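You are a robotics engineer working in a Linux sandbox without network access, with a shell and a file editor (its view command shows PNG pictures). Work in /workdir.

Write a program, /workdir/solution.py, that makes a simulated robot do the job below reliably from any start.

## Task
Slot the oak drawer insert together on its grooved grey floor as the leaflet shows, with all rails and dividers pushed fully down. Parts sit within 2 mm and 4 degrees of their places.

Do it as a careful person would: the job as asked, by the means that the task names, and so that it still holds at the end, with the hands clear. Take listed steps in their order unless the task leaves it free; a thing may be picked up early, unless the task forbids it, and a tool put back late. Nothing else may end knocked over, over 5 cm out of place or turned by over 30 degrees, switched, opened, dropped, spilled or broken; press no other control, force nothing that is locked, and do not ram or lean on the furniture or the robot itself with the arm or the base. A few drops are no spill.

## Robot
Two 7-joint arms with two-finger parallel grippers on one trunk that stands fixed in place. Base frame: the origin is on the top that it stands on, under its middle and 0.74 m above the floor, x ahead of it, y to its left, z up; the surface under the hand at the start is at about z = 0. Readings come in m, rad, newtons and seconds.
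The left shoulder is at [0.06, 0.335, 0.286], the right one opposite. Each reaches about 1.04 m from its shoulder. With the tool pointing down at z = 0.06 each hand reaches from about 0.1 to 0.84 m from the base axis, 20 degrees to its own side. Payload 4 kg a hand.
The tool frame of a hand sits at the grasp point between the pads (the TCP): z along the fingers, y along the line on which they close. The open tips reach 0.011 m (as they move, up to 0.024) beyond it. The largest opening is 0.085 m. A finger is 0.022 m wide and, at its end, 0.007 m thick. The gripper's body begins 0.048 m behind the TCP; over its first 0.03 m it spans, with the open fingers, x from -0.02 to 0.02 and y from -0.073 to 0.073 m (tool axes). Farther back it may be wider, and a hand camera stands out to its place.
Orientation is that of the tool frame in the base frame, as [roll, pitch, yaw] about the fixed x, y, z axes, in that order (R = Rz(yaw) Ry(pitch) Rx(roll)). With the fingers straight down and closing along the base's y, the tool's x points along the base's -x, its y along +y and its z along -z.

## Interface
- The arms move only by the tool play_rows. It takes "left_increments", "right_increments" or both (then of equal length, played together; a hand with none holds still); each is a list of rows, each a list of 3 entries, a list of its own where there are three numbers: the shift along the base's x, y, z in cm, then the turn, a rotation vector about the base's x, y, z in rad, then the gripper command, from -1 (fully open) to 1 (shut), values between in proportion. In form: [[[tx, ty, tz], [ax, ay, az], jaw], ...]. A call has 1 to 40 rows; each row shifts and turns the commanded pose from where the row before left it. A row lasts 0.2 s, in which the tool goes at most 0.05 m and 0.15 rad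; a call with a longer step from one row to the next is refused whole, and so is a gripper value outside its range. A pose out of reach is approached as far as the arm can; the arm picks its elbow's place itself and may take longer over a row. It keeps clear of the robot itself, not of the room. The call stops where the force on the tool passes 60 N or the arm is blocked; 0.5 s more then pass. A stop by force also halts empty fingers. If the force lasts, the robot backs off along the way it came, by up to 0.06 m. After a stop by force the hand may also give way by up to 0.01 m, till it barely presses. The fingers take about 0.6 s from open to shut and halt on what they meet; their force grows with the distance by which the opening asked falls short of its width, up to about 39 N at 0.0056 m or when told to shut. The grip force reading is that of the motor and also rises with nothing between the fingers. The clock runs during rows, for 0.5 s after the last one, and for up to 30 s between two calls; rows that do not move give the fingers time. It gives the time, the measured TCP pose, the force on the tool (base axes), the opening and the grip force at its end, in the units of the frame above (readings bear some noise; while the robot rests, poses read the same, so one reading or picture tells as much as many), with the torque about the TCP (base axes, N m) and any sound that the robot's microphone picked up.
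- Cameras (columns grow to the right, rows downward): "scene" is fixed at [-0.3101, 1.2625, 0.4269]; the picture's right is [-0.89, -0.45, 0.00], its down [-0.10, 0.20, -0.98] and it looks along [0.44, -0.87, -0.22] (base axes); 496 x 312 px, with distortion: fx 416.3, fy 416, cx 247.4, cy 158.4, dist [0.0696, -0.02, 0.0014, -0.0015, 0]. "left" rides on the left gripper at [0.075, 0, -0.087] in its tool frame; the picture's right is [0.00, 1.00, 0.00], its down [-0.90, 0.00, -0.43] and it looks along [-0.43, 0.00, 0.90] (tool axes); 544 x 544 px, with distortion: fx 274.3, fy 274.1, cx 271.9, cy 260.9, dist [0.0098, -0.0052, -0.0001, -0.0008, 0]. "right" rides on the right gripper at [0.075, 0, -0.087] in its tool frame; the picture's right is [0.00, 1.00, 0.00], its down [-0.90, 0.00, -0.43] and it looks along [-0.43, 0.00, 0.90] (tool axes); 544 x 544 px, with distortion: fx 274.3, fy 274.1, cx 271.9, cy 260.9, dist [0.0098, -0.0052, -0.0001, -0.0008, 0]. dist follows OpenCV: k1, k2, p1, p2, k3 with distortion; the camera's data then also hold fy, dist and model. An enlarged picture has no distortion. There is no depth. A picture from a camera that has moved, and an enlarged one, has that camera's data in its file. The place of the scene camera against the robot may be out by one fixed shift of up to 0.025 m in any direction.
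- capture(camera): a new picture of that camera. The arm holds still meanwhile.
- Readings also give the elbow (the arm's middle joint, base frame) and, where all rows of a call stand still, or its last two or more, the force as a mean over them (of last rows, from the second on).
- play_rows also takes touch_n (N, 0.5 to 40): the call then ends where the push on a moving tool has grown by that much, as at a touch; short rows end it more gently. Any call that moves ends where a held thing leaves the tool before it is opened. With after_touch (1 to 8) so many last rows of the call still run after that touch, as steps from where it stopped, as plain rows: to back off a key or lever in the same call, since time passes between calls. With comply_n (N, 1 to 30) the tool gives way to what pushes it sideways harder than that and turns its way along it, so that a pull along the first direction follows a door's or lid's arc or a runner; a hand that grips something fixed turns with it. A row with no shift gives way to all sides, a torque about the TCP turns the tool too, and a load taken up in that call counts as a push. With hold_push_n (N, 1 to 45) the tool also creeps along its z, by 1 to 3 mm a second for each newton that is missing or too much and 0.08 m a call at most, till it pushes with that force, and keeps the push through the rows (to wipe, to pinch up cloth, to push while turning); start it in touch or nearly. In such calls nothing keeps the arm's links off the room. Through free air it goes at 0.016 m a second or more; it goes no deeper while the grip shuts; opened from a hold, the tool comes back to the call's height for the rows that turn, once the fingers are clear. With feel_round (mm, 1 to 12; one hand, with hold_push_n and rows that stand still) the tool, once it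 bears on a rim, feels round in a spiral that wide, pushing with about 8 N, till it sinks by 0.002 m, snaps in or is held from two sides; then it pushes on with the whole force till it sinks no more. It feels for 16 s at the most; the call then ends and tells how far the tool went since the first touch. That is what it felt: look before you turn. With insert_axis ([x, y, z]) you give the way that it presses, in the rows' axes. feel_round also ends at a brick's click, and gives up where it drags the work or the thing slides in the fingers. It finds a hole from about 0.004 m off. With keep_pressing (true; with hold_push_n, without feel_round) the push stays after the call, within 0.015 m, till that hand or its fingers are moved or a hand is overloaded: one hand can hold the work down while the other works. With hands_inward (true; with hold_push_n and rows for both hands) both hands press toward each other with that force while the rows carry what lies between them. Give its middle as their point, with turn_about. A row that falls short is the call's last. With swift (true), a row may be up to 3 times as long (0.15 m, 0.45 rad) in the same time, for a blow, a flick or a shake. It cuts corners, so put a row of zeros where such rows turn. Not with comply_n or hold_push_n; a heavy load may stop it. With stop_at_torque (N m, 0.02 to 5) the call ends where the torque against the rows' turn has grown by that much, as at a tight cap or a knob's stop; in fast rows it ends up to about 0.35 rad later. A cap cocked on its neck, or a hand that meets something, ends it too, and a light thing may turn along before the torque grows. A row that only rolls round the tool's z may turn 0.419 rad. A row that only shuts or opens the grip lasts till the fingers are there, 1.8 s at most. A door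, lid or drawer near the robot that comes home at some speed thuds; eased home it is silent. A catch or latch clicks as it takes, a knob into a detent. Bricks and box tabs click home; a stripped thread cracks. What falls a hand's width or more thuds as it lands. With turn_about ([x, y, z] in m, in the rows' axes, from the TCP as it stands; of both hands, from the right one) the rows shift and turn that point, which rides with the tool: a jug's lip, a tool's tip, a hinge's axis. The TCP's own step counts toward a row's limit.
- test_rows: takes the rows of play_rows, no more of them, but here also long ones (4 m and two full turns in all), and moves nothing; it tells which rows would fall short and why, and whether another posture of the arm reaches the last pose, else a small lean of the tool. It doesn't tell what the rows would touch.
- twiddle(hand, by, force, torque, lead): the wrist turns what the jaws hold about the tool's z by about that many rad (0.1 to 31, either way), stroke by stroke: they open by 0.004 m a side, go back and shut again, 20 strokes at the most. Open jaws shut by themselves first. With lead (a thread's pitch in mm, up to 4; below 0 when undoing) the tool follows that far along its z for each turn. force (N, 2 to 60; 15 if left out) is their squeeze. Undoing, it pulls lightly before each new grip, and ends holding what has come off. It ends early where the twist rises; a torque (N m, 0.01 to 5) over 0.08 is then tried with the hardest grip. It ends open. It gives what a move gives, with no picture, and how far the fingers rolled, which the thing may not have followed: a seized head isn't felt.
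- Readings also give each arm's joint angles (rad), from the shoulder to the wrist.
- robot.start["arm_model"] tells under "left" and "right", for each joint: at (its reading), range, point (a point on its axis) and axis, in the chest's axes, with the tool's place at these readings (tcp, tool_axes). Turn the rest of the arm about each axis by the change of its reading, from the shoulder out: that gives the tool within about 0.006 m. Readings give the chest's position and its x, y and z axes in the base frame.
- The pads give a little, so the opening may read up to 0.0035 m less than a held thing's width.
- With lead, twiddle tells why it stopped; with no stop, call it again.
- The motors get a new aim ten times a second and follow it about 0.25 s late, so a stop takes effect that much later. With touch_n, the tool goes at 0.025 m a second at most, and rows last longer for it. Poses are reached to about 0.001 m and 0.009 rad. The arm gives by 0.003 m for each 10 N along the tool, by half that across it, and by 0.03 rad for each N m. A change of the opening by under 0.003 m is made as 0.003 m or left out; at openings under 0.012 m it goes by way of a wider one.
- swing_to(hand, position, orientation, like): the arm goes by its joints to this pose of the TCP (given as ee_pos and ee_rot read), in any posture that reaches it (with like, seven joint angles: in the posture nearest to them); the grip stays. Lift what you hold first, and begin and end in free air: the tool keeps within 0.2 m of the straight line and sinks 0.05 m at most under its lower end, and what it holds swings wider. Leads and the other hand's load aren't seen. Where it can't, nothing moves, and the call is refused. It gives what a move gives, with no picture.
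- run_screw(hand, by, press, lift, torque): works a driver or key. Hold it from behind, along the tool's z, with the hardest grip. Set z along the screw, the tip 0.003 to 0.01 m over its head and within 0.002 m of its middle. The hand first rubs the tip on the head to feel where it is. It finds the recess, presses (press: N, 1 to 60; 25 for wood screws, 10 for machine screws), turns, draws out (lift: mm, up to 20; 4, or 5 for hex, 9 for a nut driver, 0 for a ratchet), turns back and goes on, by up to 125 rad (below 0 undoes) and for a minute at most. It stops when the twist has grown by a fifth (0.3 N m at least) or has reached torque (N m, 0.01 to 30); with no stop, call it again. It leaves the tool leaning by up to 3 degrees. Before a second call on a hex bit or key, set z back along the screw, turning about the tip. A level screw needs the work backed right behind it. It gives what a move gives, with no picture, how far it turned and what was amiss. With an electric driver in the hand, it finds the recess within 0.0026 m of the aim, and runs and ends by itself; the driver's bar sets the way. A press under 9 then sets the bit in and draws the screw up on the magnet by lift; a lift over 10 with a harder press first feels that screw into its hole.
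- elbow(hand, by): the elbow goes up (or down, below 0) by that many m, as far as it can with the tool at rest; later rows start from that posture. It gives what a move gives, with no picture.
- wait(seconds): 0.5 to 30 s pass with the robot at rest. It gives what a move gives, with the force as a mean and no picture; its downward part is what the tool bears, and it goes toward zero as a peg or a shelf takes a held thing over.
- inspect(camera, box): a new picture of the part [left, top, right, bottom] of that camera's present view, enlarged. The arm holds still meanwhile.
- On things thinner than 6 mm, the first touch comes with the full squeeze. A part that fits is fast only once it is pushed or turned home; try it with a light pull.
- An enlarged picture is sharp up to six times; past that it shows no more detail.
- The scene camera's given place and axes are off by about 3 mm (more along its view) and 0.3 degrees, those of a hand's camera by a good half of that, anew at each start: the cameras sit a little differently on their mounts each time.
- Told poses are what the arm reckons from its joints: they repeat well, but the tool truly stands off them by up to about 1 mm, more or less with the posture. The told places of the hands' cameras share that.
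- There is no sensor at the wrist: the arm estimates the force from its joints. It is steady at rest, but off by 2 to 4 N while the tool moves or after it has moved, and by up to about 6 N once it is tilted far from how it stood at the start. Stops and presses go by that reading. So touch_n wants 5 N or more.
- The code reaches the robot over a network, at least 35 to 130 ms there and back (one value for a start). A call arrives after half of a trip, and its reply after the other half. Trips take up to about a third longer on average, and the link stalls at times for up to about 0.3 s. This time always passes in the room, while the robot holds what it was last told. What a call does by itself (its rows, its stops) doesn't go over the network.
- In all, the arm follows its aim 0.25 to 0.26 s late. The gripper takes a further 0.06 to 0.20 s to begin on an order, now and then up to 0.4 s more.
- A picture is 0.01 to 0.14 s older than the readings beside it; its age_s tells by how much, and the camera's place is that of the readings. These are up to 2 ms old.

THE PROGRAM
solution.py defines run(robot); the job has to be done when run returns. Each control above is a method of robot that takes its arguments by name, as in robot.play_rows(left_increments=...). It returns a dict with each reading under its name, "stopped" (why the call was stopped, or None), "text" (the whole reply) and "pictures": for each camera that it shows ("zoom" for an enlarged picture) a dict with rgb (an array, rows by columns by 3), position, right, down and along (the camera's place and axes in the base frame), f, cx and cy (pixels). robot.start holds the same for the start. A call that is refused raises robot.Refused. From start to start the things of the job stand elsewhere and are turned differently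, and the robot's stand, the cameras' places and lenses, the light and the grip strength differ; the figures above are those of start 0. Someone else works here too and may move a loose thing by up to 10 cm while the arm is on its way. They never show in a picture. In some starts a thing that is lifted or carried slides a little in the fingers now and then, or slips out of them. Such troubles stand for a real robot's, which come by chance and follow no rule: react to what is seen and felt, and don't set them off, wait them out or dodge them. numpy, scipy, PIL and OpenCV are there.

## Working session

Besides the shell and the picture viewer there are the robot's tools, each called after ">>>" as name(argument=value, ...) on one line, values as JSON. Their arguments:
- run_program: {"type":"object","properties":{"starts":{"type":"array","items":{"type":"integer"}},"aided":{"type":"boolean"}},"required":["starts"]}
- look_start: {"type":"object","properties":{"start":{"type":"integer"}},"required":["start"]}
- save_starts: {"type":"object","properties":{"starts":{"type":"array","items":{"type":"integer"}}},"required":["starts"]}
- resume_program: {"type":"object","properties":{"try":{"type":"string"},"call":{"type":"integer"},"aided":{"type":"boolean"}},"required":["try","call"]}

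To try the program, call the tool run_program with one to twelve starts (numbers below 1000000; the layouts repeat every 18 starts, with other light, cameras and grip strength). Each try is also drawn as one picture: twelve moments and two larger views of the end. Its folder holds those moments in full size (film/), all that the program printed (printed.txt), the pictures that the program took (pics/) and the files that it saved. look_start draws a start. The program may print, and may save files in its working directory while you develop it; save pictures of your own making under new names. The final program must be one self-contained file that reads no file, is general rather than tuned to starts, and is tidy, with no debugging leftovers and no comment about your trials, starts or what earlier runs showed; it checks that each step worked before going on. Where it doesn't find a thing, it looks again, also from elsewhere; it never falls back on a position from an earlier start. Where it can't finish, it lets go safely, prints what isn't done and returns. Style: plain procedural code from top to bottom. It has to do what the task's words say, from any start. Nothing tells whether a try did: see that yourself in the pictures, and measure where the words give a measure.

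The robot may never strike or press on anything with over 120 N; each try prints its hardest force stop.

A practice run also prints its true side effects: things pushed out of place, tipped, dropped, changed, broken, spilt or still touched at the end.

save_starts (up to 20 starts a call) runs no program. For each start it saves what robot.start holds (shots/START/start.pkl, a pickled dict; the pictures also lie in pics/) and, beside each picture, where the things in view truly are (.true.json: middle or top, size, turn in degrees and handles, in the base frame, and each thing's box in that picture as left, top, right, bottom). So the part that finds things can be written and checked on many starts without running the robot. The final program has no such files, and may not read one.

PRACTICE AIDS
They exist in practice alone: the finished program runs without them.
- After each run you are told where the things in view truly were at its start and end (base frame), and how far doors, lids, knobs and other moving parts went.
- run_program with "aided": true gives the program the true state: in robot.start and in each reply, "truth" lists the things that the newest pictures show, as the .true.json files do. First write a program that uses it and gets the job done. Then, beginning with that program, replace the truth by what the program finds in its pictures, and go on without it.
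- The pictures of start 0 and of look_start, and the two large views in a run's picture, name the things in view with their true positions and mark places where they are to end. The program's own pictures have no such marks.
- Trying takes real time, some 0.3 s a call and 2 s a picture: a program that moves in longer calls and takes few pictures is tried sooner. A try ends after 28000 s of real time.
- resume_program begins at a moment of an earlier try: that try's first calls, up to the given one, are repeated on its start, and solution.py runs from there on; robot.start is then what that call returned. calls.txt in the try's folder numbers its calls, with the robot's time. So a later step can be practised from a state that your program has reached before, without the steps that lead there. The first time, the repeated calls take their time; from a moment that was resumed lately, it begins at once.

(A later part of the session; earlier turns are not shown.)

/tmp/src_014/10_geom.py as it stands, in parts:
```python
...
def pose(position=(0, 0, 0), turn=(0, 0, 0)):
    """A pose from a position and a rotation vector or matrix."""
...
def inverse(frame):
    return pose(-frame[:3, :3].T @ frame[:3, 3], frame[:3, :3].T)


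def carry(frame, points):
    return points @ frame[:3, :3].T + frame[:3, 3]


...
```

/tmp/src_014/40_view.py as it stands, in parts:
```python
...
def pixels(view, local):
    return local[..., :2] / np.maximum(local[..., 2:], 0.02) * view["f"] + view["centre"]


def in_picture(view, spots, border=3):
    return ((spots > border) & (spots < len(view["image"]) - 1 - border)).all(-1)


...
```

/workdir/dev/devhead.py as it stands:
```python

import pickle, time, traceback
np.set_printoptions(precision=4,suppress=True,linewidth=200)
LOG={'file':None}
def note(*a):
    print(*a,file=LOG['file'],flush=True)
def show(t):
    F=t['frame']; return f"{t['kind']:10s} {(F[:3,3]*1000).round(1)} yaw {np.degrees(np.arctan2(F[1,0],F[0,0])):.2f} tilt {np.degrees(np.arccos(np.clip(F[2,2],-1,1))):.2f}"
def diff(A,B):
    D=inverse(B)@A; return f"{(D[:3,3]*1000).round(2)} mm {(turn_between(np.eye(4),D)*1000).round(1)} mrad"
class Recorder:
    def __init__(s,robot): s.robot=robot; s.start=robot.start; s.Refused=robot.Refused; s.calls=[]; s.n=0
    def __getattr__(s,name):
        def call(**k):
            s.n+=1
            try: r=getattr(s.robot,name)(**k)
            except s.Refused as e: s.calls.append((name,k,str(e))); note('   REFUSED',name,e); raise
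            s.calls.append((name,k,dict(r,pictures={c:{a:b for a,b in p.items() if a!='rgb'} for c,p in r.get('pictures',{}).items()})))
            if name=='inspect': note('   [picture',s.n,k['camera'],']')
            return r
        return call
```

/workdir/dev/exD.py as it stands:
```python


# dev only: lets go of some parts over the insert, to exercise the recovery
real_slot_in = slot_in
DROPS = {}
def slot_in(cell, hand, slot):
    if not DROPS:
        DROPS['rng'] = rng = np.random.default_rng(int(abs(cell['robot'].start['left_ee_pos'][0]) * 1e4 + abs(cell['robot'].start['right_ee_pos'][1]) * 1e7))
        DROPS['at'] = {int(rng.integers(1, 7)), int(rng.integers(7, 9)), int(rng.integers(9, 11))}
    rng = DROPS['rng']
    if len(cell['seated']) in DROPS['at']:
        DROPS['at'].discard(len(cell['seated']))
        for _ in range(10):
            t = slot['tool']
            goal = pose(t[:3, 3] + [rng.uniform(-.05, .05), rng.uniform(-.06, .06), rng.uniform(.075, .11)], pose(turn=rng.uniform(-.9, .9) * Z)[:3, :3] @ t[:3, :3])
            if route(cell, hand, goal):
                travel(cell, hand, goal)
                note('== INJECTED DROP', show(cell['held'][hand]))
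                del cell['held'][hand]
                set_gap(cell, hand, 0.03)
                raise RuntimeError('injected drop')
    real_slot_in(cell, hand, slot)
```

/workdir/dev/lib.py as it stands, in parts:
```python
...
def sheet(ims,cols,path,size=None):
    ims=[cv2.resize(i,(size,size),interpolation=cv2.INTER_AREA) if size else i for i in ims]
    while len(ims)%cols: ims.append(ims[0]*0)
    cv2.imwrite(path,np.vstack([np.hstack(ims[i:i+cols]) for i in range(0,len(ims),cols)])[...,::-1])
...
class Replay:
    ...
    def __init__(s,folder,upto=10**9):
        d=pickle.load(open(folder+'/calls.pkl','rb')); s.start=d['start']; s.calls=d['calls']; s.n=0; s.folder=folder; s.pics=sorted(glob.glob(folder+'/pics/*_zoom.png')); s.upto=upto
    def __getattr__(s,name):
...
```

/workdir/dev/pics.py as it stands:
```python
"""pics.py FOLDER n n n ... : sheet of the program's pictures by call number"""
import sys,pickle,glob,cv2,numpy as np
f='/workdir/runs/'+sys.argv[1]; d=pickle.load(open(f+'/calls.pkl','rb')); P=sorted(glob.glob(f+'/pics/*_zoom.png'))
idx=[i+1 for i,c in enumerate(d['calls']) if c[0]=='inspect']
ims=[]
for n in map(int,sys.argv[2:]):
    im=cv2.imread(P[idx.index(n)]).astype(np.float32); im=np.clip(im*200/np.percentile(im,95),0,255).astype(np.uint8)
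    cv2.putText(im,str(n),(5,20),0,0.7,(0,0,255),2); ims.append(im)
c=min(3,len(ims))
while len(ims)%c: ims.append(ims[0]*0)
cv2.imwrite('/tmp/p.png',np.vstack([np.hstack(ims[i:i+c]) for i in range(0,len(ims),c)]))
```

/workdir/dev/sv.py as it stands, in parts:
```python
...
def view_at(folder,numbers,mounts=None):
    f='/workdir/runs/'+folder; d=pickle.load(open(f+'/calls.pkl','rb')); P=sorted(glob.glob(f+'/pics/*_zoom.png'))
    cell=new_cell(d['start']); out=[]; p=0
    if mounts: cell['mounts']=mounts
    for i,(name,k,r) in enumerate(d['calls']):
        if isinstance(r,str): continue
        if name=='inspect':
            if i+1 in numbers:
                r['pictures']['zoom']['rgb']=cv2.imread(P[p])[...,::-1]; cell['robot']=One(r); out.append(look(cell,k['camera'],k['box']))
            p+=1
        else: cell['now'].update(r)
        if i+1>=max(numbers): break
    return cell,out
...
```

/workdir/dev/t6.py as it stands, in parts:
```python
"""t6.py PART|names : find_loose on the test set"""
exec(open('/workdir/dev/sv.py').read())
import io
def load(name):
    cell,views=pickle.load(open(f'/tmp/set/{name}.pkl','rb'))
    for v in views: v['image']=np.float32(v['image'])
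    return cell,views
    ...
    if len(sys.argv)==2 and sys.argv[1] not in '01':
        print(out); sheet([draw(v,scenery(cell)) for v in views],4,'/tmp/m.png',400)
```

```bash
cd /workdir
ls -l --time-style=full-iso runs/014*/log.txt | awk '{print $7,$9}' | tr '\n' ' '; cat > dev/ev.sh <<'E'
#!/bin/bash
# ev.sh folder [width]: events only, with the number of the last picture
awk '/\[picture/{n=$2} /^==|^!!|stopped|REFUSED|no stand|^tried|False$|attempt [1-9]/{print n": "$0}' runs/$1/log.txt | sed 's/np.float64//g; s/  */ /g; s/; the commanded pose.*//; s/ opening.*//; s/0000000000*[0-9]//' | cut -c1-${2:-150}
E
chmod +x dev/ev.sh; dev/ev.sh 014_start36 | tail -n +12
```

```text
11:36:57.319689545 runs/014_start36/log.txt 10:58:18.930859904 runs/014_start37/log.txt 10:41:02.419529160 runs/014_start38/log.txt 11:38:44.672406375 runs/014_start39/log.txt 10:35:48.915514172 runs/014_start40/log.txt 11:03:03.156623993 runs/014_start41/log.txt 10:49:30.498012419 runs/014_start42/log.txt 10:39:16.195524081 runs/014_start43/log.txt 11:18:23.363636291 runs/014_start44/log.txt 10:52:06.324983509 runs/014_start45/log.txt 10:50:42.262935087 runs/014_start46/log.txt 10:35:32.435513384 runs/014_start47/log.txt 131: stopped stopped (right hand): the held thing left the tool
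131: !! TROUBLE a cross rail slipped out of the fingers
157: tried 1 [('l', 0.87, 2.29), ('l', 0.86, 2.08), ('l', 0.84, 2.03), ('l', 0.87, 1.95), ('c', 0.86, 1.93), ('d', 0.91, 0.82), ('d', 0.88, 0.59), ('d
157: == take left cross rail [ 414.5 -191.8 22.9] yaw -0.60 tilt 90.61 cost 3.0 at [ 0. -0.017 0. ] way [0. 1. 0.] depth 0.0095
167: == meeting [ 0.3833 -0.1904 0.16 ] [ 1. 0. -0.0013]
170: == take right cross rail [ 400.3 -190.7 156.2] yaw -85.32 tilt 86.19 cost 0.75 at [-0.06 0. 0.0285] way [ 0. 0. -1.] depth 0.02
175: == slot right ('cross rail', 125, 0) 0.0 0.026
206: == take left long rail [392.2 478.6 31.9] yaw -1.37 tilt 0.26 cost 0.08 at [0.007 0. 0.0265] way [ 0. 0. -1.] depth 0.02
218: == slot left ('long rail', 0, 30) 0.01 0.026
247: == take left long rail [391. 428.6 32. ] yaw -1.39 tilt 0.14 cost 0.15 at [0.007 0. 0.0265] way [ 0. 0. -1.] depth 0.02
259: == slot left ('long rail', 0, -30) 0.06 0.026
296: == take left long rail [389.8 378.6 31.8] yaw -1.38 tilt 0.19 cost 0.14 at [0.007 0. 0.0265] way [ 0. 0. -1.] depth 0.02
306: == INJECTED DROP long rail [430.4 102.9 128.6] yaw -64.89 tilt 0.12
306: !! TROUBLE injected drop
336: tried 11 [('l', 0.87, 1.93), ('l', 0.86, 1.57), ('d', 0.9, 0.82), ('d', 0.84, 0.61), ('d', 0.88, 0.53), ('d', 0.88, 0.5)]
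342: == take left long rail [447.9 105.1 57.9] yaw -75.45 tilt 30.18 cost 5.12 at [-0.0565 0. 0.0288] way [ 0.4794 0. -0.8776] depth 0.02
352: == slot left ('long rail', 0, 90) 0.04 0.026
381: == take left long rail [388.5 328.5 31.4] yaw -1.33 tilt 0.19 cost 0.28 at [0.007 0. 0.0265] way [ 0. 0. -1.] depth 0.02
393: == slot left ('long rail', 0, -90) 0.15 0.026
430: == take left divider [ 114.4 -184.4 22.8] yaw -179.26 tilt 0.65 cost 0.0 at [0. 0. 0.0265] way [ 0. 0. -1.] depth 0.02
440: == INJECTED DROP divider [360. 91.5 119.9] yaw 49.22 tilt 0.25
440: !! TROUBLE injected drop
468: tried 90 [('d', 0.9, 0.75), ('d', 0.84, 0.63), ('d', 0.88, 0.6)]
494: tried 205 [('d', 0.9, 1.53), ('d', 0.85, 1.26), ('d', 0.88, 1.11)]
500: == take left divider [ 220.7 -299. 31.7] yaw 139.70 tilt 0.26 cost 0.0 at [0. 0. 0.0265] way [ 0. 0. -1.] depth 0.02
510: == slot left ('divider', -70, 60) 0.02 0.026
538: attempt 1 height 3.4
547: attempt 2 height 3.5
556: attempt 3 height 3.4
565: attempt 4 height 3.6
574: attempt 5 height 3.6
584: attempt 6 height 3.6
594: attempt 7 height 2.6
594: !! TROUBLE a divider does not go in
594: == aside left divider [ 150. -120. 22.5] yaw 90.00 tilt 0.00 0.42
594: stopped stopped in row 3 (left hand): the force on the tool changed by as much as was asked
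637: tried 116 [('d', 0.9, 0.83), ('d', 0.9, 0.76), ('d', 0.87, 0.55)]
663: tried 226 [('d', 0.9, 1.66), ('d', 0.9, 1.59), ('d', 0.87, 1.17)]
669: == take left divider [ 78.1 -86.5 22.5] yaw 65.92 tilt 0.23 cost 0.33 at [-0.0059 0. 0.0285] way [ 0.2474 0. -0.9689] depth 0.02
679: == slot left ('divider', -70, 60) 0.02 0.026
679: stopped stopped (left hand): the held thing left the tool
679: !! TROUBLE a divider slipped out of the fingers
707: tried 113 [('d', 0.87, 0.94), ('d', 0.9, 0.9), ('d', 0.9, 0.78)]
734: tried 213 [('d', 0.89, 1.87), ('d', 0.87, 1.75), ('d', 0.9, 1.6)]
740: == take right divider [149.9 42.9 22.8] yaw 86.29 tilt 179.58 cost 3.05 at [ 0. 0. -0.0265] way [0. 0. 1.] depth 0.02
752: == meeting [ 0.3995 -0.2164 0.1585] [0.0001 0.9975 0.0706]
755: == take left divider [ 400.5 -189.6 160.8] yaw 0.15 tilt 85.82 cost 0.07 at [0. 0. 0.0265] way [ 0. 0. -1.] depth 0.02
760: == slot left ('divider', -70, 60) 0.01 0.026
795: == take left divider [ 172.1 -121.1 6.2] yaw 81.99 tilt 89.30 cost 3.24 at [ 0. 0.0173 -0.007 ] way [ 0. -1. 0.] depth 0.0095
807: == meeting [ 0.3993 -0.1719 0.1675] [-0.0001 -0.6987 -0.7154]
809: == take right divider [ 400.1 -190.2 159.5] yaw -0.32 tilt 46.14 cost 0.0 at [0. 0. 0.0265] way [ 0. 0. -1.] depth 0.02
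814: == slot right ('divider', -70, -60) 0.0 0.026
857: == take left divider [ 241.7 -404.5 6. ] yaw -46.69 tilt 90.51 cost 4.62 at [0. 0.0146 0.005 ] way [ 0. -0.8776 0.4794] depth 0.0095
870: == meeting [ 0.3141 -0.3049 0.1595] [ 0.8768 -0.4797 0.0342]
874: == take right divider [ 329.6 -299.7 159.2] yaw 88.12 tilt 85.78 cost 0.16 at [0. 0. 0.0265] way [ 0. 0. -1.] depth 0.02
879: == slot right ('divider', -20, 0) 0.0 0.026
898: attempt 1 height 56.7
906: attempt 2 height 54.8
915: attempt 3 height 55.5
924: !! TROUBLE the floor has been moved
924: == aside right divider [150. 80. 22.5] yaw -90.00 tilt 0.00 0.19
924: stopped stopped in row 3 (right hand): the force on the tool changed by as much as was asked
955: tried 79 [('d', 0.86, 0.82), ('d', 0.76, 0.38)]
961: == unseat ['divider [317.4 79.8 39. ] yaw -126.88 tilt 74.16']
961: == take right divider [374.2 138.6 34.5] yaw 4.85 tilt 0.00 cost 4.0 at [0. 0. 0.0265] way [ 0. 0. -1.] depth 0.02
973: == aside right divider [ 590. -280. 22.5] yaw 90.00 tilt 0.00 0.51
973: == unseat ['divider [317.4 79.8 39. ] yaw -126.88 tilt 74.16']
973: == take right divider [254.7 128.5 34.5] yaw 4.85 tilt 0.00 cost 0.0 at [0. 0. 0.0265] way [ 0. 0. -1.] depth 0.02
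990: == aside right divider [190. 280. 22.5] yaw -90.00 tilt 0.00 0.53
990: == unseat ['divider [317.4 79.8 39. ] yaw -126.88 tilt 74.16']
990: == unseat ['divider [317.4 79.8 39. ] yaw -126.88 tilt 74.16', 'long rail [290.5 61.2 34.5] yaw -85.15 tilt 0.00']
990: == take right long rail [350.3 66.3 34.5] yaw -85.15 tilt 0.00 cost 4.48 at [-0.045 0. 0.0265] way [ 0. 0. -1.] depth 0.02
1005: == aside right long rail [ 430. -440. 22.5] yaw 180.00 tilt 0.00 0.57
1005: == unseat ['divider [317.4 79.8 39. ] yaw -126.88 tilt 74.16', 'long rail [290.5 61.2 34.5] yaw -85.15 tilt 0.00']
1005: == take left cross rail [323.3 28.9 32.5] yaw 4.85 tilt 0.00 cost 4.67 at [0.06 0. 0.0285] way [ 0. 0. -1.] depth 0.02
1023: == aside left cross rail [ 150. -120. 24.5] yaw 90.00 tilt 0.00 0.26
1023: stopped stopped in row 1 (left hand): the force on the tool changed by as much as was asked
1023: == take left divider [317.4 79.8 39. ] yaw -126.88 tilt 74.16 cost 7.5 at [0.0021 0.0203 0. ] way [-0.4794 -0.8776 0. ] depth 0.0095
1033: !! TROUBLE a divider is not where it was
1060: tried 177 [('l', 0.83, 1.7), ('l', 0.87, 1.59), ('l', 0.83, 1.32), ('c', 0.73, 1.21), ('d', 0.89, 0.95), ('d', 0.9, 0.77), ('d', 0.86, 0.73), ('
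1087: tried 301 [('l', 0.83, 3.6), ('l', 0.87, 3.2), ('c', 0.77, 2.57), ('l', 0.8, 2.52), ('d', 0.88, 1.78), ('d', 0.89, 1.48), ('d', 0.86, 1.44), ('d
1087: == take left long rail [133.4 17.7 30. ] yaw -19.37 tilt 3.05 cost 0.61 at [0.0129 0. 0.0285] way [-0.2474 0. -0.9689] depth 0.02
1097: stopped stopped in row 3 (left hand): the force on the tool changed by as much as was asked
1097: == take right long rail [133.6 18.9 44.2] yaw -19.65 tilt 3.28 cost 0.06 at [0.007 0. 0.0265] way [ 0. 0. -1.] depth 0.02
1114: == aside right long rail [ 470. -400. 22.5] yaw 0.00 tilt 0.00 1.24
1114: stopped stopped (right hand): the held thing left the tool
1114: !! TROUBLE a long rail slipped out of the fingers
1141: tried 208 [('l', 0.85, 3.24), ('c', 0.89, 2.38), ('c', 0.78, 1.69), ('l', 0.86, 1.6), ('l', 0.76, 1.14), ('d', 0.89, 0.79), ('d', 0.85, 0.74), (
1167: tried 301 [('l', 0.84, 6.04), ('c', 0.87, 4.46), ('c', 0.77, 3.27), ('l', 0.86, 3.13), ('l', 0.78, 2.3), ('d', 0.88, 1.67), ('d', 0.86, 1.52), (
1167: == take right divider [301.1 75.1 17.8] yaw 43.56 tilt 89.92 cost 3.24 at [ 0. -0.0173 -0.007 ] way [0. 1. 0.] depth 0.0095
1179: == aside right divider [150. 200. 6.] yaw -90.00 tilt 90.00 1.33
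1179: == take left cross rail [329.3 -37.9 17.7] yaw 4.71 tilt 90.35 cost 3.35 at [ 0. -0.017 0. ] way [0. 1. 0.] depth 0.0095
1197: == aside left cross rail [510. 560. 6.] yaw 180.00 tilt 90.00 1.26
1197: stopped stopped (left hand): the held thing left the tool
1197: !! TROUBLE a cross rail slipped out of the fingers
1226: tried 161 [('l', 0.85, 3.09), ('c', 0.84, 1.99), ('l', 0.83, 1.73), ('l', 0.9, 1.64), ('c', 0.78, 1.63), ('d', 0.9, 1.05), ('d', 0.88, 0.81), ('
1252: tried 301 [('l', 0.85, 6.4), ('c', 0.83, 3.75), ('l', 0.81, 3.54), ('c', 0.77, 3.3), ('l', 0.88, 3.29), ('d', 0.88, 2.07), ('d', 0.86, 1.66), ('
1252: == take left long rail [ 324.1 -105.2 14. ] yaw -3.00 tilt 101.34 cost 3.13 at [0.007 0.0176 0. ] way [ 0. -1. 0.] depth 0.0095
1262: == aside left long rail [470. 560. 6.] yaw 0.00 tilt 90.00 1.26
1262: stopped stopped in row 3 (left hand): the held thing left the tool
1262: !! TROUBLE a long rail slipped out of the fingers
1293: tried 150 [('c', 0.84, 2.03), ('l', 0.85, 2.02), ('l', 0.82, 1.66), ('c', 0.76, 1.65), ('l', 0.87, 1.57), ('d', 0.89, 1.03), ('d', 0.88, 0.94), 
1320: tried 301 [('c', 0.84, 4.04), ('l', 0.85, 3.93), ('l', 0.82, 3.42), ('c', 0.79, 3.36), ('l', 0.88, 3.2), ('d', 0.88, 2.09), ('d', 0.88, 1.73), (
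1320: == take left cross rail [136.4 -79.9 24. ] yaw -110.02 tilt 0.30 cost 0.0 at [0. 0. 0.0285] way [ 0. 0. -1.] depth 0.02
1330: == slot left ('cross rail', 35, 0) 0.04 0.026
1344: == take left cross rail [444.3 405.5 21. ] yaw 137.89 tilt 92.29 cost 3.21 at [ 0. -0.017 0. ] way [0. 1. 0.] depth 0.0095
1356: == meeting [0.3999 0.3714 0.1729] [ 0.0001 -0.6966 -0.7174]
1358: == take right cross rail [400.2 360.1 159.9] yaw 179.88 tilt 45.90 cost 0.67 at [-0.06 0. 0.0285] way [ 0. 0. -1.] depth 0.02
1364: == slot right ('cross rail', 125, 0) 0.0 0.026
1382: stopped stopped in row 1 (right hand): the force on the tool passed its limit at 94 N (the readings are from after the stop)
1382: attempt 1 height 23.7
1389: attempt 2 height 40.1
1396: attempt 3 height 42.4
1405: attempt 4 height 42.3
1414: attempt 5 height 42.0
1424: attempt 6 height 42.2
1434: attempt 7 height 42.2
1434: !! TROUBLE a cross rail does not go in
1434: stopped stopped in row 2 (right hand): the force on the tool changed by as much as was asked
1434: no stand right
1434: no stand right
1434: no stand right
1434: no stand right
1434: no stand right
1434: no stand right
1434: !! TROUBLE no free way for the right hand
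1434: no stand right
1434: no stand right
1434: no stand right
1434: no stand right
1434: no stand right
1434: no stand right
1434: !! TROUBLE no free way for the right hand
1434: no stand right
1434: no stand right
1434: no stand right
1434: no stand right
1434: no stand right
1434: no stand right
1434: !! TROUBLE no free way for the right hand
1434: no stand right
1434: no stand right
1434: no stand right
1434: no stand right
1434: no stand right
1434: no stand right
1434: !! TROUBLE no free way for the right hand
```

```bash
cd /workdir && dev/ev.sh 014_start39 135 | tail -n +8 | grep -v "tried\|changed by" | head -70
```

```text
119: == take left long rail [425.7 519.4 32.1] yaw -0.07 tilt 0.06 cost 0.03 at [0.007 0. 0.0265] way [ 0. 0. -1.] depth 0.02
131: == slot left ('long rail', 0, 30) 0.01 0.026
160: == take left long rail [425.6 469.4 32.1] yaw -0.06 tilt 0.06 cost 0.08 at [0.007 0. 0.0265] way [ 0. 0. -1.] depth 0.02
172: == slot left ('long rail', 0, -30) 0.06 0.026
208: == take left long rail [425.6 419.6 31.9] yaw -0.05 tilt 0.53 cost 0.06 at [0.007 0. 0.0265] way [ 0. 0. -1.] depth 0.02
218: == INJECTED DROP long rail [521.9 148.1 114. ] yaw -100.37 tilt 0.05
218: !! TROUBLE injected drop
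253: == take left long rail [348.7 346.6 31.7] yaw -4.71 tilt 0.25 cost 0.29 at [0.007 0. 0.0265] way [ 0. 0. -1.] depth 0.02
263: == slot left ('long rail', 0, 90) 0.01 0.026
291: == unseat ['long rail [527.2 147. 17.9] yaw -91.41 tilt 53.21']
291: == take right long rail [475.7 119.5 34.5] yaw -89.93 tilt 0.00 cost 0.03 at [0.007 0. 0.0265] way [ 0. 0. -1.] depth 0.02
305: == slot right ('long rail', 0, -90) 0.06 0.026
333: == unseat ['long rail [527.2 147. 17.9] yaw -91.41 tilt 53.21']
333: == take left cross rail [386.3 -4.4 32.5] yaw 0.23 tilt 0.00 cost 4.0 at [0. 0. 0.0285] way [ 0. 0. -1.] depth 0.02
348: == slot left ('cross rail', 125, 0) 0.02 0.026
350: !! TROUBLE the floor has been moved
350: == aside left cross rail [390. -80. 24.5] yaw 0.00 tilt 0.00 0.48
382: == take left long rail [297.3 40.4 50.2] yaw -89.39 tilt 10.77 cost 0.03 at [0.007 0. 0.0265] way [ 0. 0. -1.] depth 0.02
392: == aside left long rail [390. 600. 22.5] yaw 0.00 tilt 0.00 0.76
392: == take left long rail [417.2 41.6 49.9] yaw -89.22 tilt 10.91 cost 0.03 at [0.007 0. 0.0265] way [ 0. 0. -1.] depth 0.02
408: == aside left long rail [ 150. -160. 22.5] yaw 90.00 tilt 0.00 1.07
408: == take left long rail [357. 41.2 50. ] yaw -89.30 tilt 10.85 cost 0.03 at [0.007 0. 0.0265] way [ 0. 0. -1.] depth 0.02
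423: == aside left long rail [350. 320. 22.5] yaw 180.00 tilt 0.00 2.37
423: == take right cross rail [388.6 -81.1 25.2] yaw -179.47 tilt 10.51 cost 0.13 at [0. 0. 0.0285] way [ 0. 0. -1.] depth 0.02
432: !! TROUBLE a cross rail is not where it was
457: == take right cross rail [388.6 -73.4 24.8] yaw 1.93 tilt 0.28 cost 0.0 at [0. 0. 0.0285] way [ 0. 0. -1.] depth 0.02
468: == slot right ('cross rail', 125, 0) 0.02 0.026
490: == take left long rail [389.5 598.2 22.6] yaw -0.06 tilt 0.41 cost 0.03 at [0.007 0. 0.0265] way [ 0. 0. -1.] depth 0.02
502: == slot left ('long rail', 0, 30) 0.11 0.026
531: == take right long rail [350.1 318.9 22.8] yaw -179.69 tilt 0.11 cost 0.42 at [0.0129 0. 0.0285] way [-0.2474 0. -0.9689] depth 0.
545: == slot right ('long rail', 0, -30) 0.12 0.026
582: == take left long rail [ 150.1 -159.8 22.9] yaw 90.04 tilt 0.02 cost 0.81 at [0.0129 0. 0.0285] way [-0.2474 0. -0.9689] depth 0.0
595: == slot left ('long rail', 0, 90) 0.08 0.026
624: == unseat ['long rail [527.4 147.3 17.7] yaw -91.35 tilt 53.45']
624: == take right long rail [477.6 116.6 34.5] yaw -89.77 tilt 0.00 cost 0.03 at [0.007 0. 0.0265] way [ 0. 0. -1.] depth 0.02
638: == slot right ('long rail', 0, -90) 0.02 0.026
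666: == unseat ['long rail [527.4 147.3 17.7] yaw -91.35 tilt 53.45']
666: == take left cross rail [385.6 -8.2 32.5] yaw 0.25 tilt 0.00 cost 4.25 at [0.0059 0. 0.0305] way [-0.2474 0. -0.9689] depth 0.02
681: == slot left ('cross rail', 125, 0) 0.18 0.026
683: !! TROUBLE the floor has been moved
683: == aside left cross rail [390. -80. 24.5] yaw 180.00 tilt 0.00 0.46
715: == take right cross rail [389.8 -79.7 35. ] yaw -179.15 tilt 6.35 cost 0.0 at [0. 0. 0.0285] way [ 0. 0. -1.] depth 0.02
726: == slot right ('cross rail', -125, 0) 0.07 0.026
728: !! TROUBLE the floor has been moved
728: == aside right cross rail [190. 240. 24.5] yaw -90.00 tilt 0.00 0.27
758: == take right long rail [315.2 208.5 34.3] yaw 179.68 tilt 0.20 cost 0.03 at [0.007 0. 0.0265] way [ 0. 0. -1.] depth 0.02
770: == aside right long rail [150. 80. 22.5] yaw -90.00 tilt 0.00 1.19
770: == take right long rail [315.3 269.4 34.1] yaw -179.89 tilt 2.74 cost 0.06 at [0.007 0. 0.0265] way [ 0. 0. -1.] depth 0.02
785: == aside right long rail [ 510. -400. 22.5] yaw 0.00 tilt 0.00 2.17
785: == take right cross rail [190.1 239.5 24.5] yaw -89.91 tilt 0.87 cost 0.46 at [-0.0059 0. 0.0305] way [ 0.2474 0. -0.9689] depth 0
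802: == slot right ('cross rail', 125, 0) 0.04 0.026
816: == take left cross rail [ 274.1 -182.2 23.2] yaw -38.02 tilt 90.12 cost 3.0 at [ 0. -0.017 0. ] way [0. 1. 0.] depth 0.0095
831: == meeting [ 0.3993 -0.179 0.1731] [ 0.006 -0.6966 -0.7175]
833: == take right cross rail [ 400.8 -190.9 159.8] yaw 179.63 tilt 46.12 cost 0.67 at [-0.06 0. 0.0285] way [ 0. 0. -1.] depth 0.02
838: == slot right ('cross rail', -125, 0) 0.0 0.026
868: == take right long rail [150.1 79.8 23.7] yaw -89.87 tilt 0.04 cost 0.28 at [0.0011 0. 0.0285] way [ 0.2474 0. -0.9689] depth 0.02
878: == slot right ('long rail', 0, 30) 0.05 0.026
906: == take right long rail [315.4 329.3 24. ] yaw 179.81 tilt 0.72 cost 0.44 at [0.0129 0. 0.0285] way [-0.2474 0. -0.9689] depth 0.0
911: !! TROUBLE a long rail is not where it was
942: == take right long rail [ 479.4 -136.2 33.4] yaw 90.64 tilt 0.84 cost 0.03 at [0.007 0. 0.0265] way [ 0. 0. -1.] depth 0.02
953: == slot right ('long rail', 0, -30) 0.02 0.026
990: == take right long rail [ 511.5 -402.1 22.8] yaw 0.09 tilt 0.41 cost 0.35 at [0.0129 0. 0.0285] way [-0.2474 0. -0.9689] depth 0.0
1001: == slot right ('long rail', 0, 90) 0.09 0.026
1030: == unseat ['long rail [527.5 147.3 17.9] yaw -91.33 tilt 53.43']
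1030: == take left long rail [475.7 113.9 34.5] yaw -89.79 tilt 0.00 cost 0.17 at [0.007 0. 0.0265] way [ 0. 0. -1.] depth 0.02
1044: == slot left ('long rail', 0, -90) 0.16 0.026
1072: == unseat ['long rail [527.5 147.3 17.9] yaw -91.33 tilt 53.43']
1072: == take left cross rail [386.7 -12. 32.5] yaw 0.32 tilt 0.00 cost 4.25 at [0.0059 0. 0.0305] way [-0.2474 0. -0.9689] depth 0.02
1084: == slot left ('cross rail', 125, 0) 0.11 0.026
1088: !! TROUBLE the floor has been moved
```

```bash
cd /workdir && for s in 42 45; do echo ---- $s; dev/ev.sh 014_start$s 150 | grep -v "changed by" | awk '/INJECTED/{c++} c>=2' | head -40; done
```

```text
---- 42
384: == INJECTED DROP divider [358.9 82.2 143.2] yaw 11.32 tilt 0.18
384: !! TROUBLE injected drop
412: tried 56 [('d', 0.85, 0.62), ('d', 0.78, 0.4)]
439: tried 128 [('d', 0.84, 1.19), ('d', 0.79, 0.8)]
445: == take left divider [ 271.5 -202.2 23. ] yaw 81.86 tilt 0.60 cost 0.0 at [0. 0. 0.0265] way [ 0. 0. -1.] depth 0.02
455: == slot left ('divider', -70, -60) 0.09 0.026
491: == take right divider [ 418.5 -322.9 32.2] yaw -70.52 tilt 0.24 cost 0.07 at [0. 0. 0.0265] way [ 0. 0. -1.] depth 0.02
502: == slot right ('divider', -20, 0) 0.09 0.026
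530: !! TROUBLE no divider is in sight and within reach
557: tried 76 []
583: tried 147 []
589: !! TROUBLE no divider is in sight and within reach
616: tried 71 []
642: tried 171 [('d', 0.63, 0.04)]
648: == take right divider [ 418.1 -645. 94. ] yaw -179.95 tilt 56.68 cost 3.52 at [ 0. 0.0173 -0.007 ] way [ 0. -1. 0.] depth 0.0095
652: !! TROUBLE a divider is not where it was
677: tried 81 []
704: tried 173 []
710: !! TROUBLE no divider is in sight and within reach
736: tried 76 []
762: tried 151 []
768: !! TROUBLE no divider is in sight and within reach
---- 45
354: == INJECTED DROP divider [193. 20.3 127.5] yaw 109.29 tilt 0.10
354: !! TROUBLE injected drop
383: tried 121 [('d', 0.82, 0.55), ('d', 0.86, 0.54), ('d', 0.85, 0.49)]
410: tried 124 [('d', 0.82, 1.12), ('d', 0.87, 1.09), ('d', 0.85, 1.02), ('d', 0.8, 0.84)]
416: == take right divider [188.8 50.2 66.9] yaw -94.99 tilt 109.89 cost 3.5 at [-0.0274 0. -0.008 ] way [1. 0. 0.] depth 0.02
428: == meeting [ 0.4 -0.1048 0.1746] [-0.0001 0.6971 -0.717 ]
430: == take left divider [400.2 -80.1 160. ] yaw 89.59 tilt 45.90 cost 0.41 at [0. 0. 0.0345] way [ 0. 0. -1.] depth 0.012
435: == slot left ('divider', -70, -60) 0.01 0.026
469: == take right divider [ 348.6 -392.1 23.2] yaw -161.57 tilt 0.03 cost 0.25 at [-0.0059 0. 0.0285] way [ 0.2474 0. -0.9689] depth 0.02
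483: == slot right ('divider', -70, 60) 0.07 0.026
519: == take left divider [ 115. -146.3 23. ] yaw -130.80 tilt 1.10 cost 0.12 at [0. 0. 0.0265] way [ 0. 0. -1.] depth 0.02
532: == slot left ('divider', 80, -60) 0.07 0.026
560: == take left divider [ 244. -348.6 27.7] yaw -152.85 tilt 13.77 cost 0.25 at [-0.0059 0. 0.0285] way [ 0.2474 0. -0.9689] depth 0.02
572: == INJECTED DROP divider [248.9 43.7 117.4] yaw 60.77 tilt 0.18
572: !! TROUBLE injected drop
601: tried 122 []
627: tried 265 [('d', 0.61, 0.22)]
633: == take left divider [383.3 29.6 57.8] yaw -77.36 tilt 74.96 cost 3.78 at [0. 0.0134 0.0156] way [ 0. -0.9689 -0.2474] depth 0.0095
638: !! TROUBLE the left hand did not get hold of a divider
671: tried 122 []
697: tried 253 []
703: !! TROUBLE no divider is in sight and within reach
729: tried 123 [('d', 0.62, 0.15)]
735: == take left divider [388.7 -3.1 56.2] yaw -82.56 tilt 74.11 cost 4.25 at [0. 0.0146 0.019 ] way [ 0. -0.8776 -0.4794] depth 0.0095
740: !! TROUBLE the left hand did not get hold of a divider
773: tried 112 []
799: tried 248 []
805: !! TROUBLE no divider is in sight and within reach
```

```bash
cd /workdir && dev/ev.sh 014_start44 140 | tail -n +8 | grep -v "tried\|changed by" | head -60; grep -B2 "did not get where" runs/014_start4[14]/log.txt -h | grep -v "^--\|TROUB\|picture" | sed 's/np.float64//g; s/  */ /g' | cut -c1-200
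```

```text
116: == take right long rail [300.5 219.9 22.8] yaw 168.80 tilt 0.12 cost 0.03 at [0.007 0. 0.0265] way [ 0. 0. -1.] depth 0.02
126: == slot right ('long rail', 0, 30) 0.07 0.026
154: == take left long rail [409.7 377.7 31.8] yaw 1.12 tilt 0.06 cost 0.1 at [0.007 0. 0.0265] way [ 0. 0. -1.] depth 0.02
168: == slot left ('long rail', 0, -30) 0.11 0.026
204: == take left long rail [410.7 327.7 31.8] yaw 1.13 tilt 0.13 cost 0.1 at [0.007 0. 0.0265] way [ 0. 0. -1.] depth 0.02
214: == slot left ('long rail', 0, -90) 0.11 0.026
242: == take left long rail [323.3 497.3 12.3] yaw -156.19 tilt 94.94 cost 3.28 at [0.0018 0.0197 0. ] way [ 0.2474 -0.9689 0. ] depth 0.009
254: == meeting [0.4024 0.3744 0.173 ] [ 0.248 -0.6743 -0.6955]
256: == take right long rail [401. 362.3 159.8] yaw -0.11 tilt 45.96 cost 0.79 at [0.057 0. 0.0265] way [ 0. 0. -1.] depth 0.02
262: stopped stopped (right hand): the held thing left the tool
262: !! TROUBLE a long rail slipped out of the fingers
300: == take left long rail [417.3 311. 23.3] yaw -13.27 tilt 90.66 cost 3.16 at [0.007 0.0176 0. ] way [ 0. -1. 0.] depth 0.0095
310: == meeting [0.4061 0.2608 0.1735] [ 0.0071 -0.6966 -0.7174]
312: == take right long rail [399.5 250.5 160.5] yaw 0.05 tilt 45.67 cost 0.47 at [-0.045 0. 0.0265] way [ 0. 0. -1.] depth 0.02
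318: == slot right ('long rail', 0, 90) 0.0 0.026
361: == take right divider [ 575.1 -419.9 31.3] yaw 174.62 tilt 2.14 cost 0.0 at [0. 0. 0.0265] way [ 0. 0. -1.] depth 0.02
372: == slot right ('divider', -70, 60) 0.05 0.026
401: == take right divider [ 483.3 -441. 32.1] yaw 76.54 tilt 0.33 cost 0.0 at [0. 0. 0.0265] way [ 0. 0. -1.] depth 0.02
413: == INJECTED DROP divider [320.2 124. 115.5] yaw -48.81 tilt 0.10
413: !! TROUBLE injected drop
473: == take left divider [ 317.2 -299. 31.9] yaw -134.51 tilt 0.12 cost 0.2 at [0. 0. 0.0265] way [ 0. 0. -1.] depth 0.02
478: stopped stopped in row 7 (left hand): the held thing left the tool
478: !! TROUBLE a divider slipped out of the fingers
515: == unseat ['divider [484.2 112.2 50.1] yaw 89.33 tilt 3.26']
515: == take right divider [444.4 86.6 34.7] yaw 0.90 tilt 0.02 cost 0.0 at [0. 0. 0.0265] way [ 0. 0. -1.] depth 0.02
527: == aside right divider [190. 80. 22.5] yaw 0.00 tilt 0.00 0.36
527: == unseat ['divider [484.2 112.2 50.1] yaw 89.33 tilt 3.26']
527: == unseat ['divider [484.2 112.2 50.1] yaw 89.33 tilt 3.26', 'long rail [475.5 17.1 34.7] yaw -89.10 tilt 0.02']
527: == take right cross rail [383.5 140.7 32.7] yaw 0.90 tilt 0.02 cost 4.0 at [0. 0. 0.0285] way [ 0. 0. -1.] depth 0.02
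542: == aside right cross rail [190. 280. 24.5] yaw -90.00 tilt 0.00 0.26
542: !! TROUBLE the right hand did not get where it should
542: stopped stopped in row 1 (right hand): the arm was blocked
542: == aside right cross rail [190. 320. 24.5] yaw -90.00 tilt 0.00 0.09
542: !! TROUBLE the right hand did not get where it should
542: stopped stopped in row 1 (right hand): the arm was blocked (hand on something outside)
542: == aside right cross rail [190. 240. 24.5] yaw -90.00 tilt 0.00 0.11
542: !! TROUBLE the right hand did not get where it should
542: == aside right cross rail [190. 360. 24.5] yaw -90.00 tilt 0.00 0.35
542: stopped stopped (right hand): the arm was blocked (hand on something outside)
542: !! TROUBLE the right hand did not get where it should
542: == aside right cross rail [150. 200. 24.5] yaw 0.00 tilt 0.00 0.42
582: == take right divider [346.5 101.4 18.3] yaw 22.77 tilt 90.50 cost 3.24 at [ 0. 0.0173 -0.007 ] way [ 0. -1. 0.] depth 0.0095
594: == aside right divider [190. 320. 6.] yaw -90.00 tilt 90.00 0.61
594: == take right cross rail [160.1 200.7 24.5] yaw 179.73 tilt 0.57 cost 0.25 at [0.0059 0. 0.0305] way [-0.2474 0. -0.9689] depth 0.02
610: == slot right ('cross rail', -125, 0) 0.05 0.026
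632: == take right long rail [250.3 75.7 32.5] yaw -90.29 tilt 2.96 cost 0.03 at [0.007 0. 0.0265] way [ 0. 0. -1.] depth 0.02
635: !! TROUBLE a long rail is not where it was
666: == take right long rail [290.3 273. 33.3] yaw 91.19 tilt 0.79 cost 0.03 at [0.007 0. 0.0265] way [ 0. 0. -1.] depth 0.02
678: == aside right long rail [150. 80. 22.5] yaw 90.00 tilt 0.00 0.24
678: == take left long rail [471.4 276.2 33. ] yaw 90.95 tilt 0.70 cost 0.03 at [0.007 0. 0.0265] way [ 0. 0. -1.] depth 0.02
695: == aside left long rail [470. 520. 22.5] yaw 180.00 tilt 0.00 0.37
695: == take left long rail [411.1 275.2 33.1] yaw 90.96 tilt 0.66 cost 0.12 at [0.007 0. 0.0265] way [ 0. 0. -1.] depth 0.02
710: == aside left long rail [430. 600. 22.5] yaw 0.00 tilt 0.00 0.41
710: == take right long rail [350.6 274. 33.2] yaw 91.14 tilt 0.62 cost 0.19 at [0.007 0. 0.0265] way [ 0. 0. -1.] depth 0.02
727: == slot right ('long rail', 0, -30) 0.01 0.026
755: == take left long rail [429.6 600. 20.3] yaw -0.20 tilt 0.09 cost 0.03 at [0.007 0. 0.0265] way [ 0. 0. -1.] depth 0.02
762: !! TROUBLE a long rail is not where it was
820: == take left long rail [471.3 519.3 22.5] yaw 179.95 tilt 0.21 cost 0.08 at [0.007 0. 0.0265] way [ 0. 0. -1.] depth 0.02
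830: == slot left ('long rail', 0, 30) 0.02 0.026
866: == take right long rail [150.5 80.1 22.5] yaw 90.01 tilt 0.21 cost 0.35 at [0.0129 0. 0.0285] way [-0.2474 0. -0.9689] depth 0.02
 REFUSED swing_to it found no way there; nothing moved
 travel right [0.1674 0.1737 0.2621] [0.0142 0.0529] [-0.1 -0. -0. 0. -0. -0. 0. ] 222.7
 REFUSED swing_to it found no way there; nothing moved
 travel right [0.1672 0.1732 0.2621] [0.0145 0.0592] [-0.1 -0. -0. 0. -0. -0. -0. ] 1073.5
 REFUSED swing_to it found no way there; nothing moved
 travel right [0.1664 0.173 0.2621] [0.0074 0.0246] [-0.4 0.2 -1. -0. 0.6 0.2 -0.4] 1431.1
 REFUSED swing_to it found no way there; nothing moved
 travel right [0.1677 0.1744 0.2621] [0.0075 0.0261] [-0.4 0.1 -1. -0. 0.6 0.2 -0.3] 1998.0
== aside right cross rail [190. 280. 24.5] yaw -90.00 tilt 0.00 0.26
 travel right [0.1897 0.2789 0.1441] [0.0394 0.0839] [-0. 0. 0. -0. 0.1 0. 0. ] 1015.7
== aside right cross rail [190. 320. 24.5] yaw -90.00 tilt 0.00 0.09
 travel right [0.1897 0.3189 0.1441] [0.0441 0.1443] [-0. 0. -0. -0. 0.1 0.1 0.1] 1019.2
== aside right cross rail [190. 240. 24.5] yaw -90.00 tilt 0.00 0.11
 travel right [0.1897 0.2389 0.1441] [0.0147 0.0465] [-0. 0. -0. -0. 0. 0. 0.] 1023.2
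 stopped stopped (right hand): the arm was blocked (hand on something outside); the commanded pose is now the measured one
 travel right [0.1897 0.3589 0.1441] [0.0751 0.2595] [-0. -0. -0. 0. 0.1 0.2 0.2] 1028.2
```

```bash
cd /workdir && cat > /tmp/a.py <<'E'
exec(open('/workdir/dev/sv.py').read())
rows=[]
for f,first,c in (('014_start42',384,[0.347,0.136,0.048]),('014_start45',572,[0.256,0.022,0.018]),('014_start36',440,[0.335,0.09,0.03])):
    d=pickle.load(open(f'/workdir/runs/{f}/calls.pkl','rb'))
    nums=[i+1 for i,x in enumerate(d['calls']) if x[0]=='inspect' and first<i+1<first+64]
    cell,views=view_at(f,nums); ims=[]
    for n,v in zip(nums,views):
        p=pixels(v,carry(inverse(v['frame']),np.array(c)))
        if in_picture(v,p,10):
            dist=np.linalg.norm(v['frame'][:3,3]-c); r=int(0.075*v['f']/dist)
            im=cv2.getRectSubPix(v['image'],(2*r,2*r),tuple(map(float,p))); im=cv2.resize(im,(200,200),interpolation=cv2.INTER_CUBIC)
            im=np.clip(im*1.3,0,255).astype(np.uint8); cv2.putText(im,str(n),(3,15),0,0.5,(255,0,0),1); ims.append((-(v['frame'][2,3]-c[2])/dist,im))
    ims=[i for _,i in sorted(ims,key=lambda x:x[0])][:8]
    while len(ims)<8: ims.append(ims[0]*0)
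    rows+=ims
sheet(rows,8,'/tmp/m.png')
E
python3 /tmp/a.py
```

```text
(no output)
```

View /tmp/m.png

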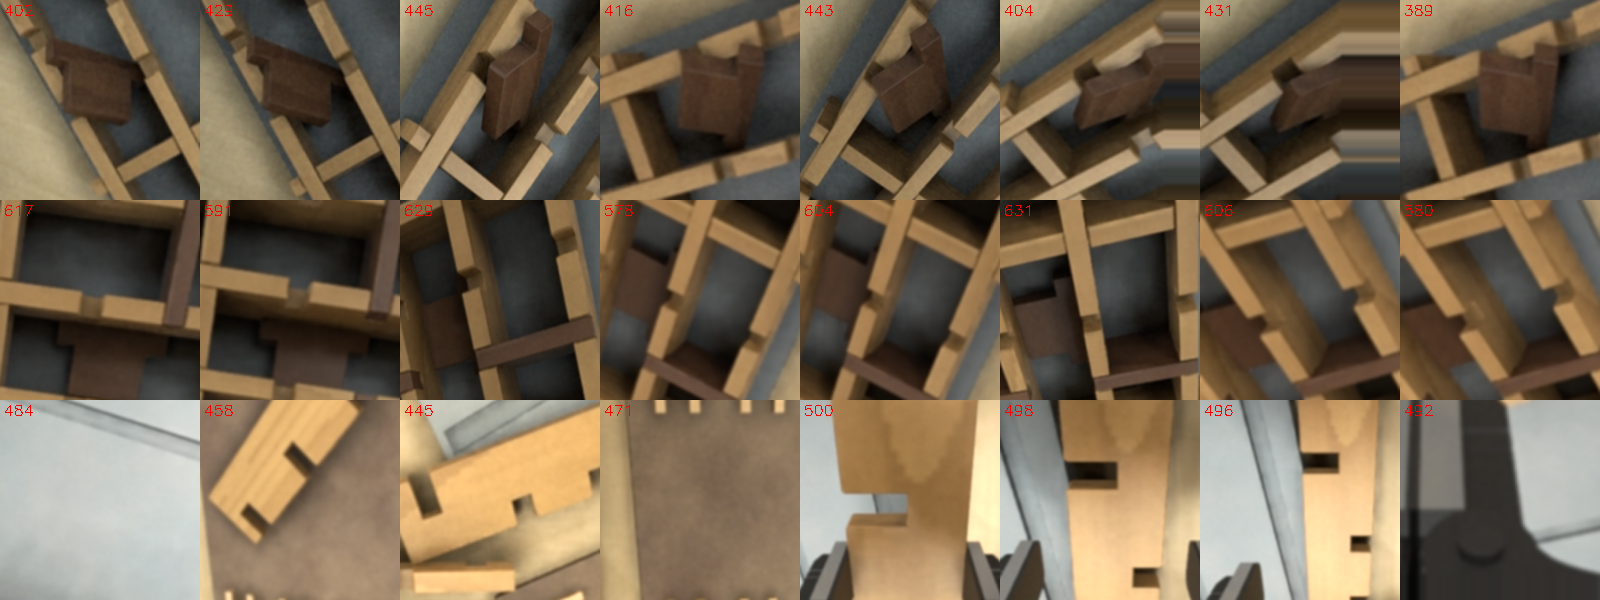

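```bash
cd /workdir && ls runs/014_start36/pics | head -3; sed -i "s#sorted(glob.glob(f+'/pics/\*_zoom.png'))#sorted(glob.glob(f+'/pics/*_zoom.png'),key=lambda p:int(p.split('/')[-1].split('_')[0]))#" dev/sv.py dev/pics.py; sed -i "s#sorted(glob.glob(folder+'/pics/\*_zoom.png'))#sorted(glob.glob(folder+'/pics/*_zoom.png'),key=lambda p:int(p.split('/')[-1].split('_')[0]))#" dev/lib.py; awk '/picture 1364/{f=1} f{print} /picture 1389/{exit}' runs/014_start36/log.txt | sed 's/np.float64//g; s/  */ /g' | cut -c1-170; awk '/picture 1434/{f=1} f{print}' runs/014_start36/log.txt | sed 's/np.float64//g; s/  */ /g' | cut -c1-170 | head -22; python3 dev/pics.py 014_start36 1370 1372 1382 1389 2>&1 | tail -1
```

```text
000_left.json
000_left.png
000_right.json
 [picture 1364 right ]
 sight [-0.89 -1.05 0.2 ] mm [0.7 0.5 5.1] mrad 0.82 [('f', 0.76, 0.11), ('l', 0.86, 1.1), ('l', 0.79, 1.64)]
 at grasp [ 0.59 0.06 -0.03] mm [-0.8 1.3 -2.6] mrad [-1.5 -1.4 0.7]
 closed 0.012 34.5 [-1.8 -1.8 0.5]
 travel left [0.25 0.62 0.35] [0.0007 0.0026] [ 0. 0. 0. -0. -0. 0. 0.] 3001.6
== slot right ('cross rail', 125, 0) 0.0 0.026000000000000002
 travel right [ 0.3912 -0.0537 0.151 ] [0.0006 0.0036] [ 0. 0. 0. -0. -0. 0. 0.] 3005.1
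 [picture 1372 right ]
 grip [-1.17 -0.62 -0.08] mm [ 0.1 -0.4 0.6] mrad [0.72 0.25]
 floor [-0.11 0.43 -0.31] mm [-2.6 3.3 -0.9] mrad 0.71 seat [0. 0. 0.] mm [0. 0. 0.] mrad
 [picture 1374 right ]
 slide? 0.58 [-0.57 0.24 21.46] mm [ -0.2 -350.1 -1.4] mrad [0.83 0.23]
 grip [-0.57 0.24 21.46] mm [ -0.2 -350.1 -1.4] mrad [0.83 0.23]
 floor [0.35 0.46 0.3 ] mm [-1.9 -2. 0.1] mrad 0.88 seat [0. 0. 0.] mm [0. 0. 0.] mrad
 down [ 4.1 0.32 -13.19] mm [5.7 4.4 0.7] mrad 0 [ 2. -1.8 2.8]
 down [ 3.74 0.03 -11.84] mm [ 3.4 5.4 -1.2] mrad 1.6 [ 2.1 -2.7 5.6]
 down [ 3.75 -0.07 -11.83] mm [ 1.2 5.4 -1.2] mrad 4.6 [-0.1 -3.3 9.9]
 down [ 3.82 -0.16 -11.7 ] mm [0.5 7.4 0.7] mrad 7.5 [-2.5 -4.8 18.2]
 attempt 0 height 12.3
 [picture 1382 right ]
 slide? 0.54 [-1.07 0.14 20.72] mm [ 1.7 -350.3 0.7] mrad [0.82 0.22]
 grip [-1.07 0.14 20.72] mm [ 1.7 -350.3 0.7] mrad [0.82 0.22]
 floor [-0.15 -0.03 -0.42] mm [-0.2 -4. -2.2] mrad 0.88 seat [0. 0. 0.] mm [0. 0. 0.] mrad
 down [ 16.54 -0.93 -19.04] mm [ 4.9 -21.7 5. ] mrad 3.2 [ 0.1 -3.6 32.4]
 down [ 15.85 -0.77 -17. ] mm [ 7.3 -30.7 -0.5] mrad 4.2 [-1.5 2.8 1.3]
 stopped stopped in row 1 (right hand): the force on the tool passed its limit at 94 N (the readings are from after the stop); the commanded pose is now the measured one
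 down [ 16.94 0.32 -16.73] mm [ -1.8 -12.7 1.8] mrad 7.7 [-1.5 -1. -1.9]
 attempt 1 height 23.7
 [picture 1389 right ]
 [picture 1434 right ]
 grip [0.29 0.29 0.15] mm [-0.1 0.8 0.5] mrad [0.85 0.23]
 floor [ 0.15 0.03 -0.37] mm [ 3.1 -2. 0.4] mrad 0.86 seat [0. 0. 0.] mm [0. 0. 0.] mrad
 down [ 35.07 0.02 -28.21] mm [-2.3 0.2 -0.2] mrad 0 [-1.4 -3.2 -2.2]
 down [ 33.88 -0.17 -26.98] mm [ 0.5 -9.8 1.7] mrad 1.3 [-2.4 -3.9 1.7]
 down [ 33.9 0.37 -26.15] mm [ -0.6 -14.8 4.2] mrad 3.8 [-1.7 -3.3 10.7]
 down [ 33.58 -0.54 -26.07] mm [ 8.4 -18.8 -1.4] mrad 6.5 [-0.9 -3.1 18.6]
 down [ 33.36 0.27 -25.7 ] mm [ -0.1 -25.8 5.6] mrad 9.1 [ 1.4 -3.4 21.5]
 down [ 33.46 -0.33 -25.74] mm [ 8.6 -25.8 -0.7] mrad 12.2 [ 2.8 -2.7 28.6]
 attempt 7 height 42.2
!! TROUBLE a cross rail does not go in
 stopped stopped in row 2 (right hand): the force on the tool changed by as much as was asked; the commanded pose now lies on the row's line, as far along as the tool got
 no stand right
 no stand right
 no stand right
 no stand right
 no stand right
 no stand right
!! TROUBLE no free way for the right hand
 no stand right
 no stand right
 no stand right
ValueError: 1370 is not in list
```

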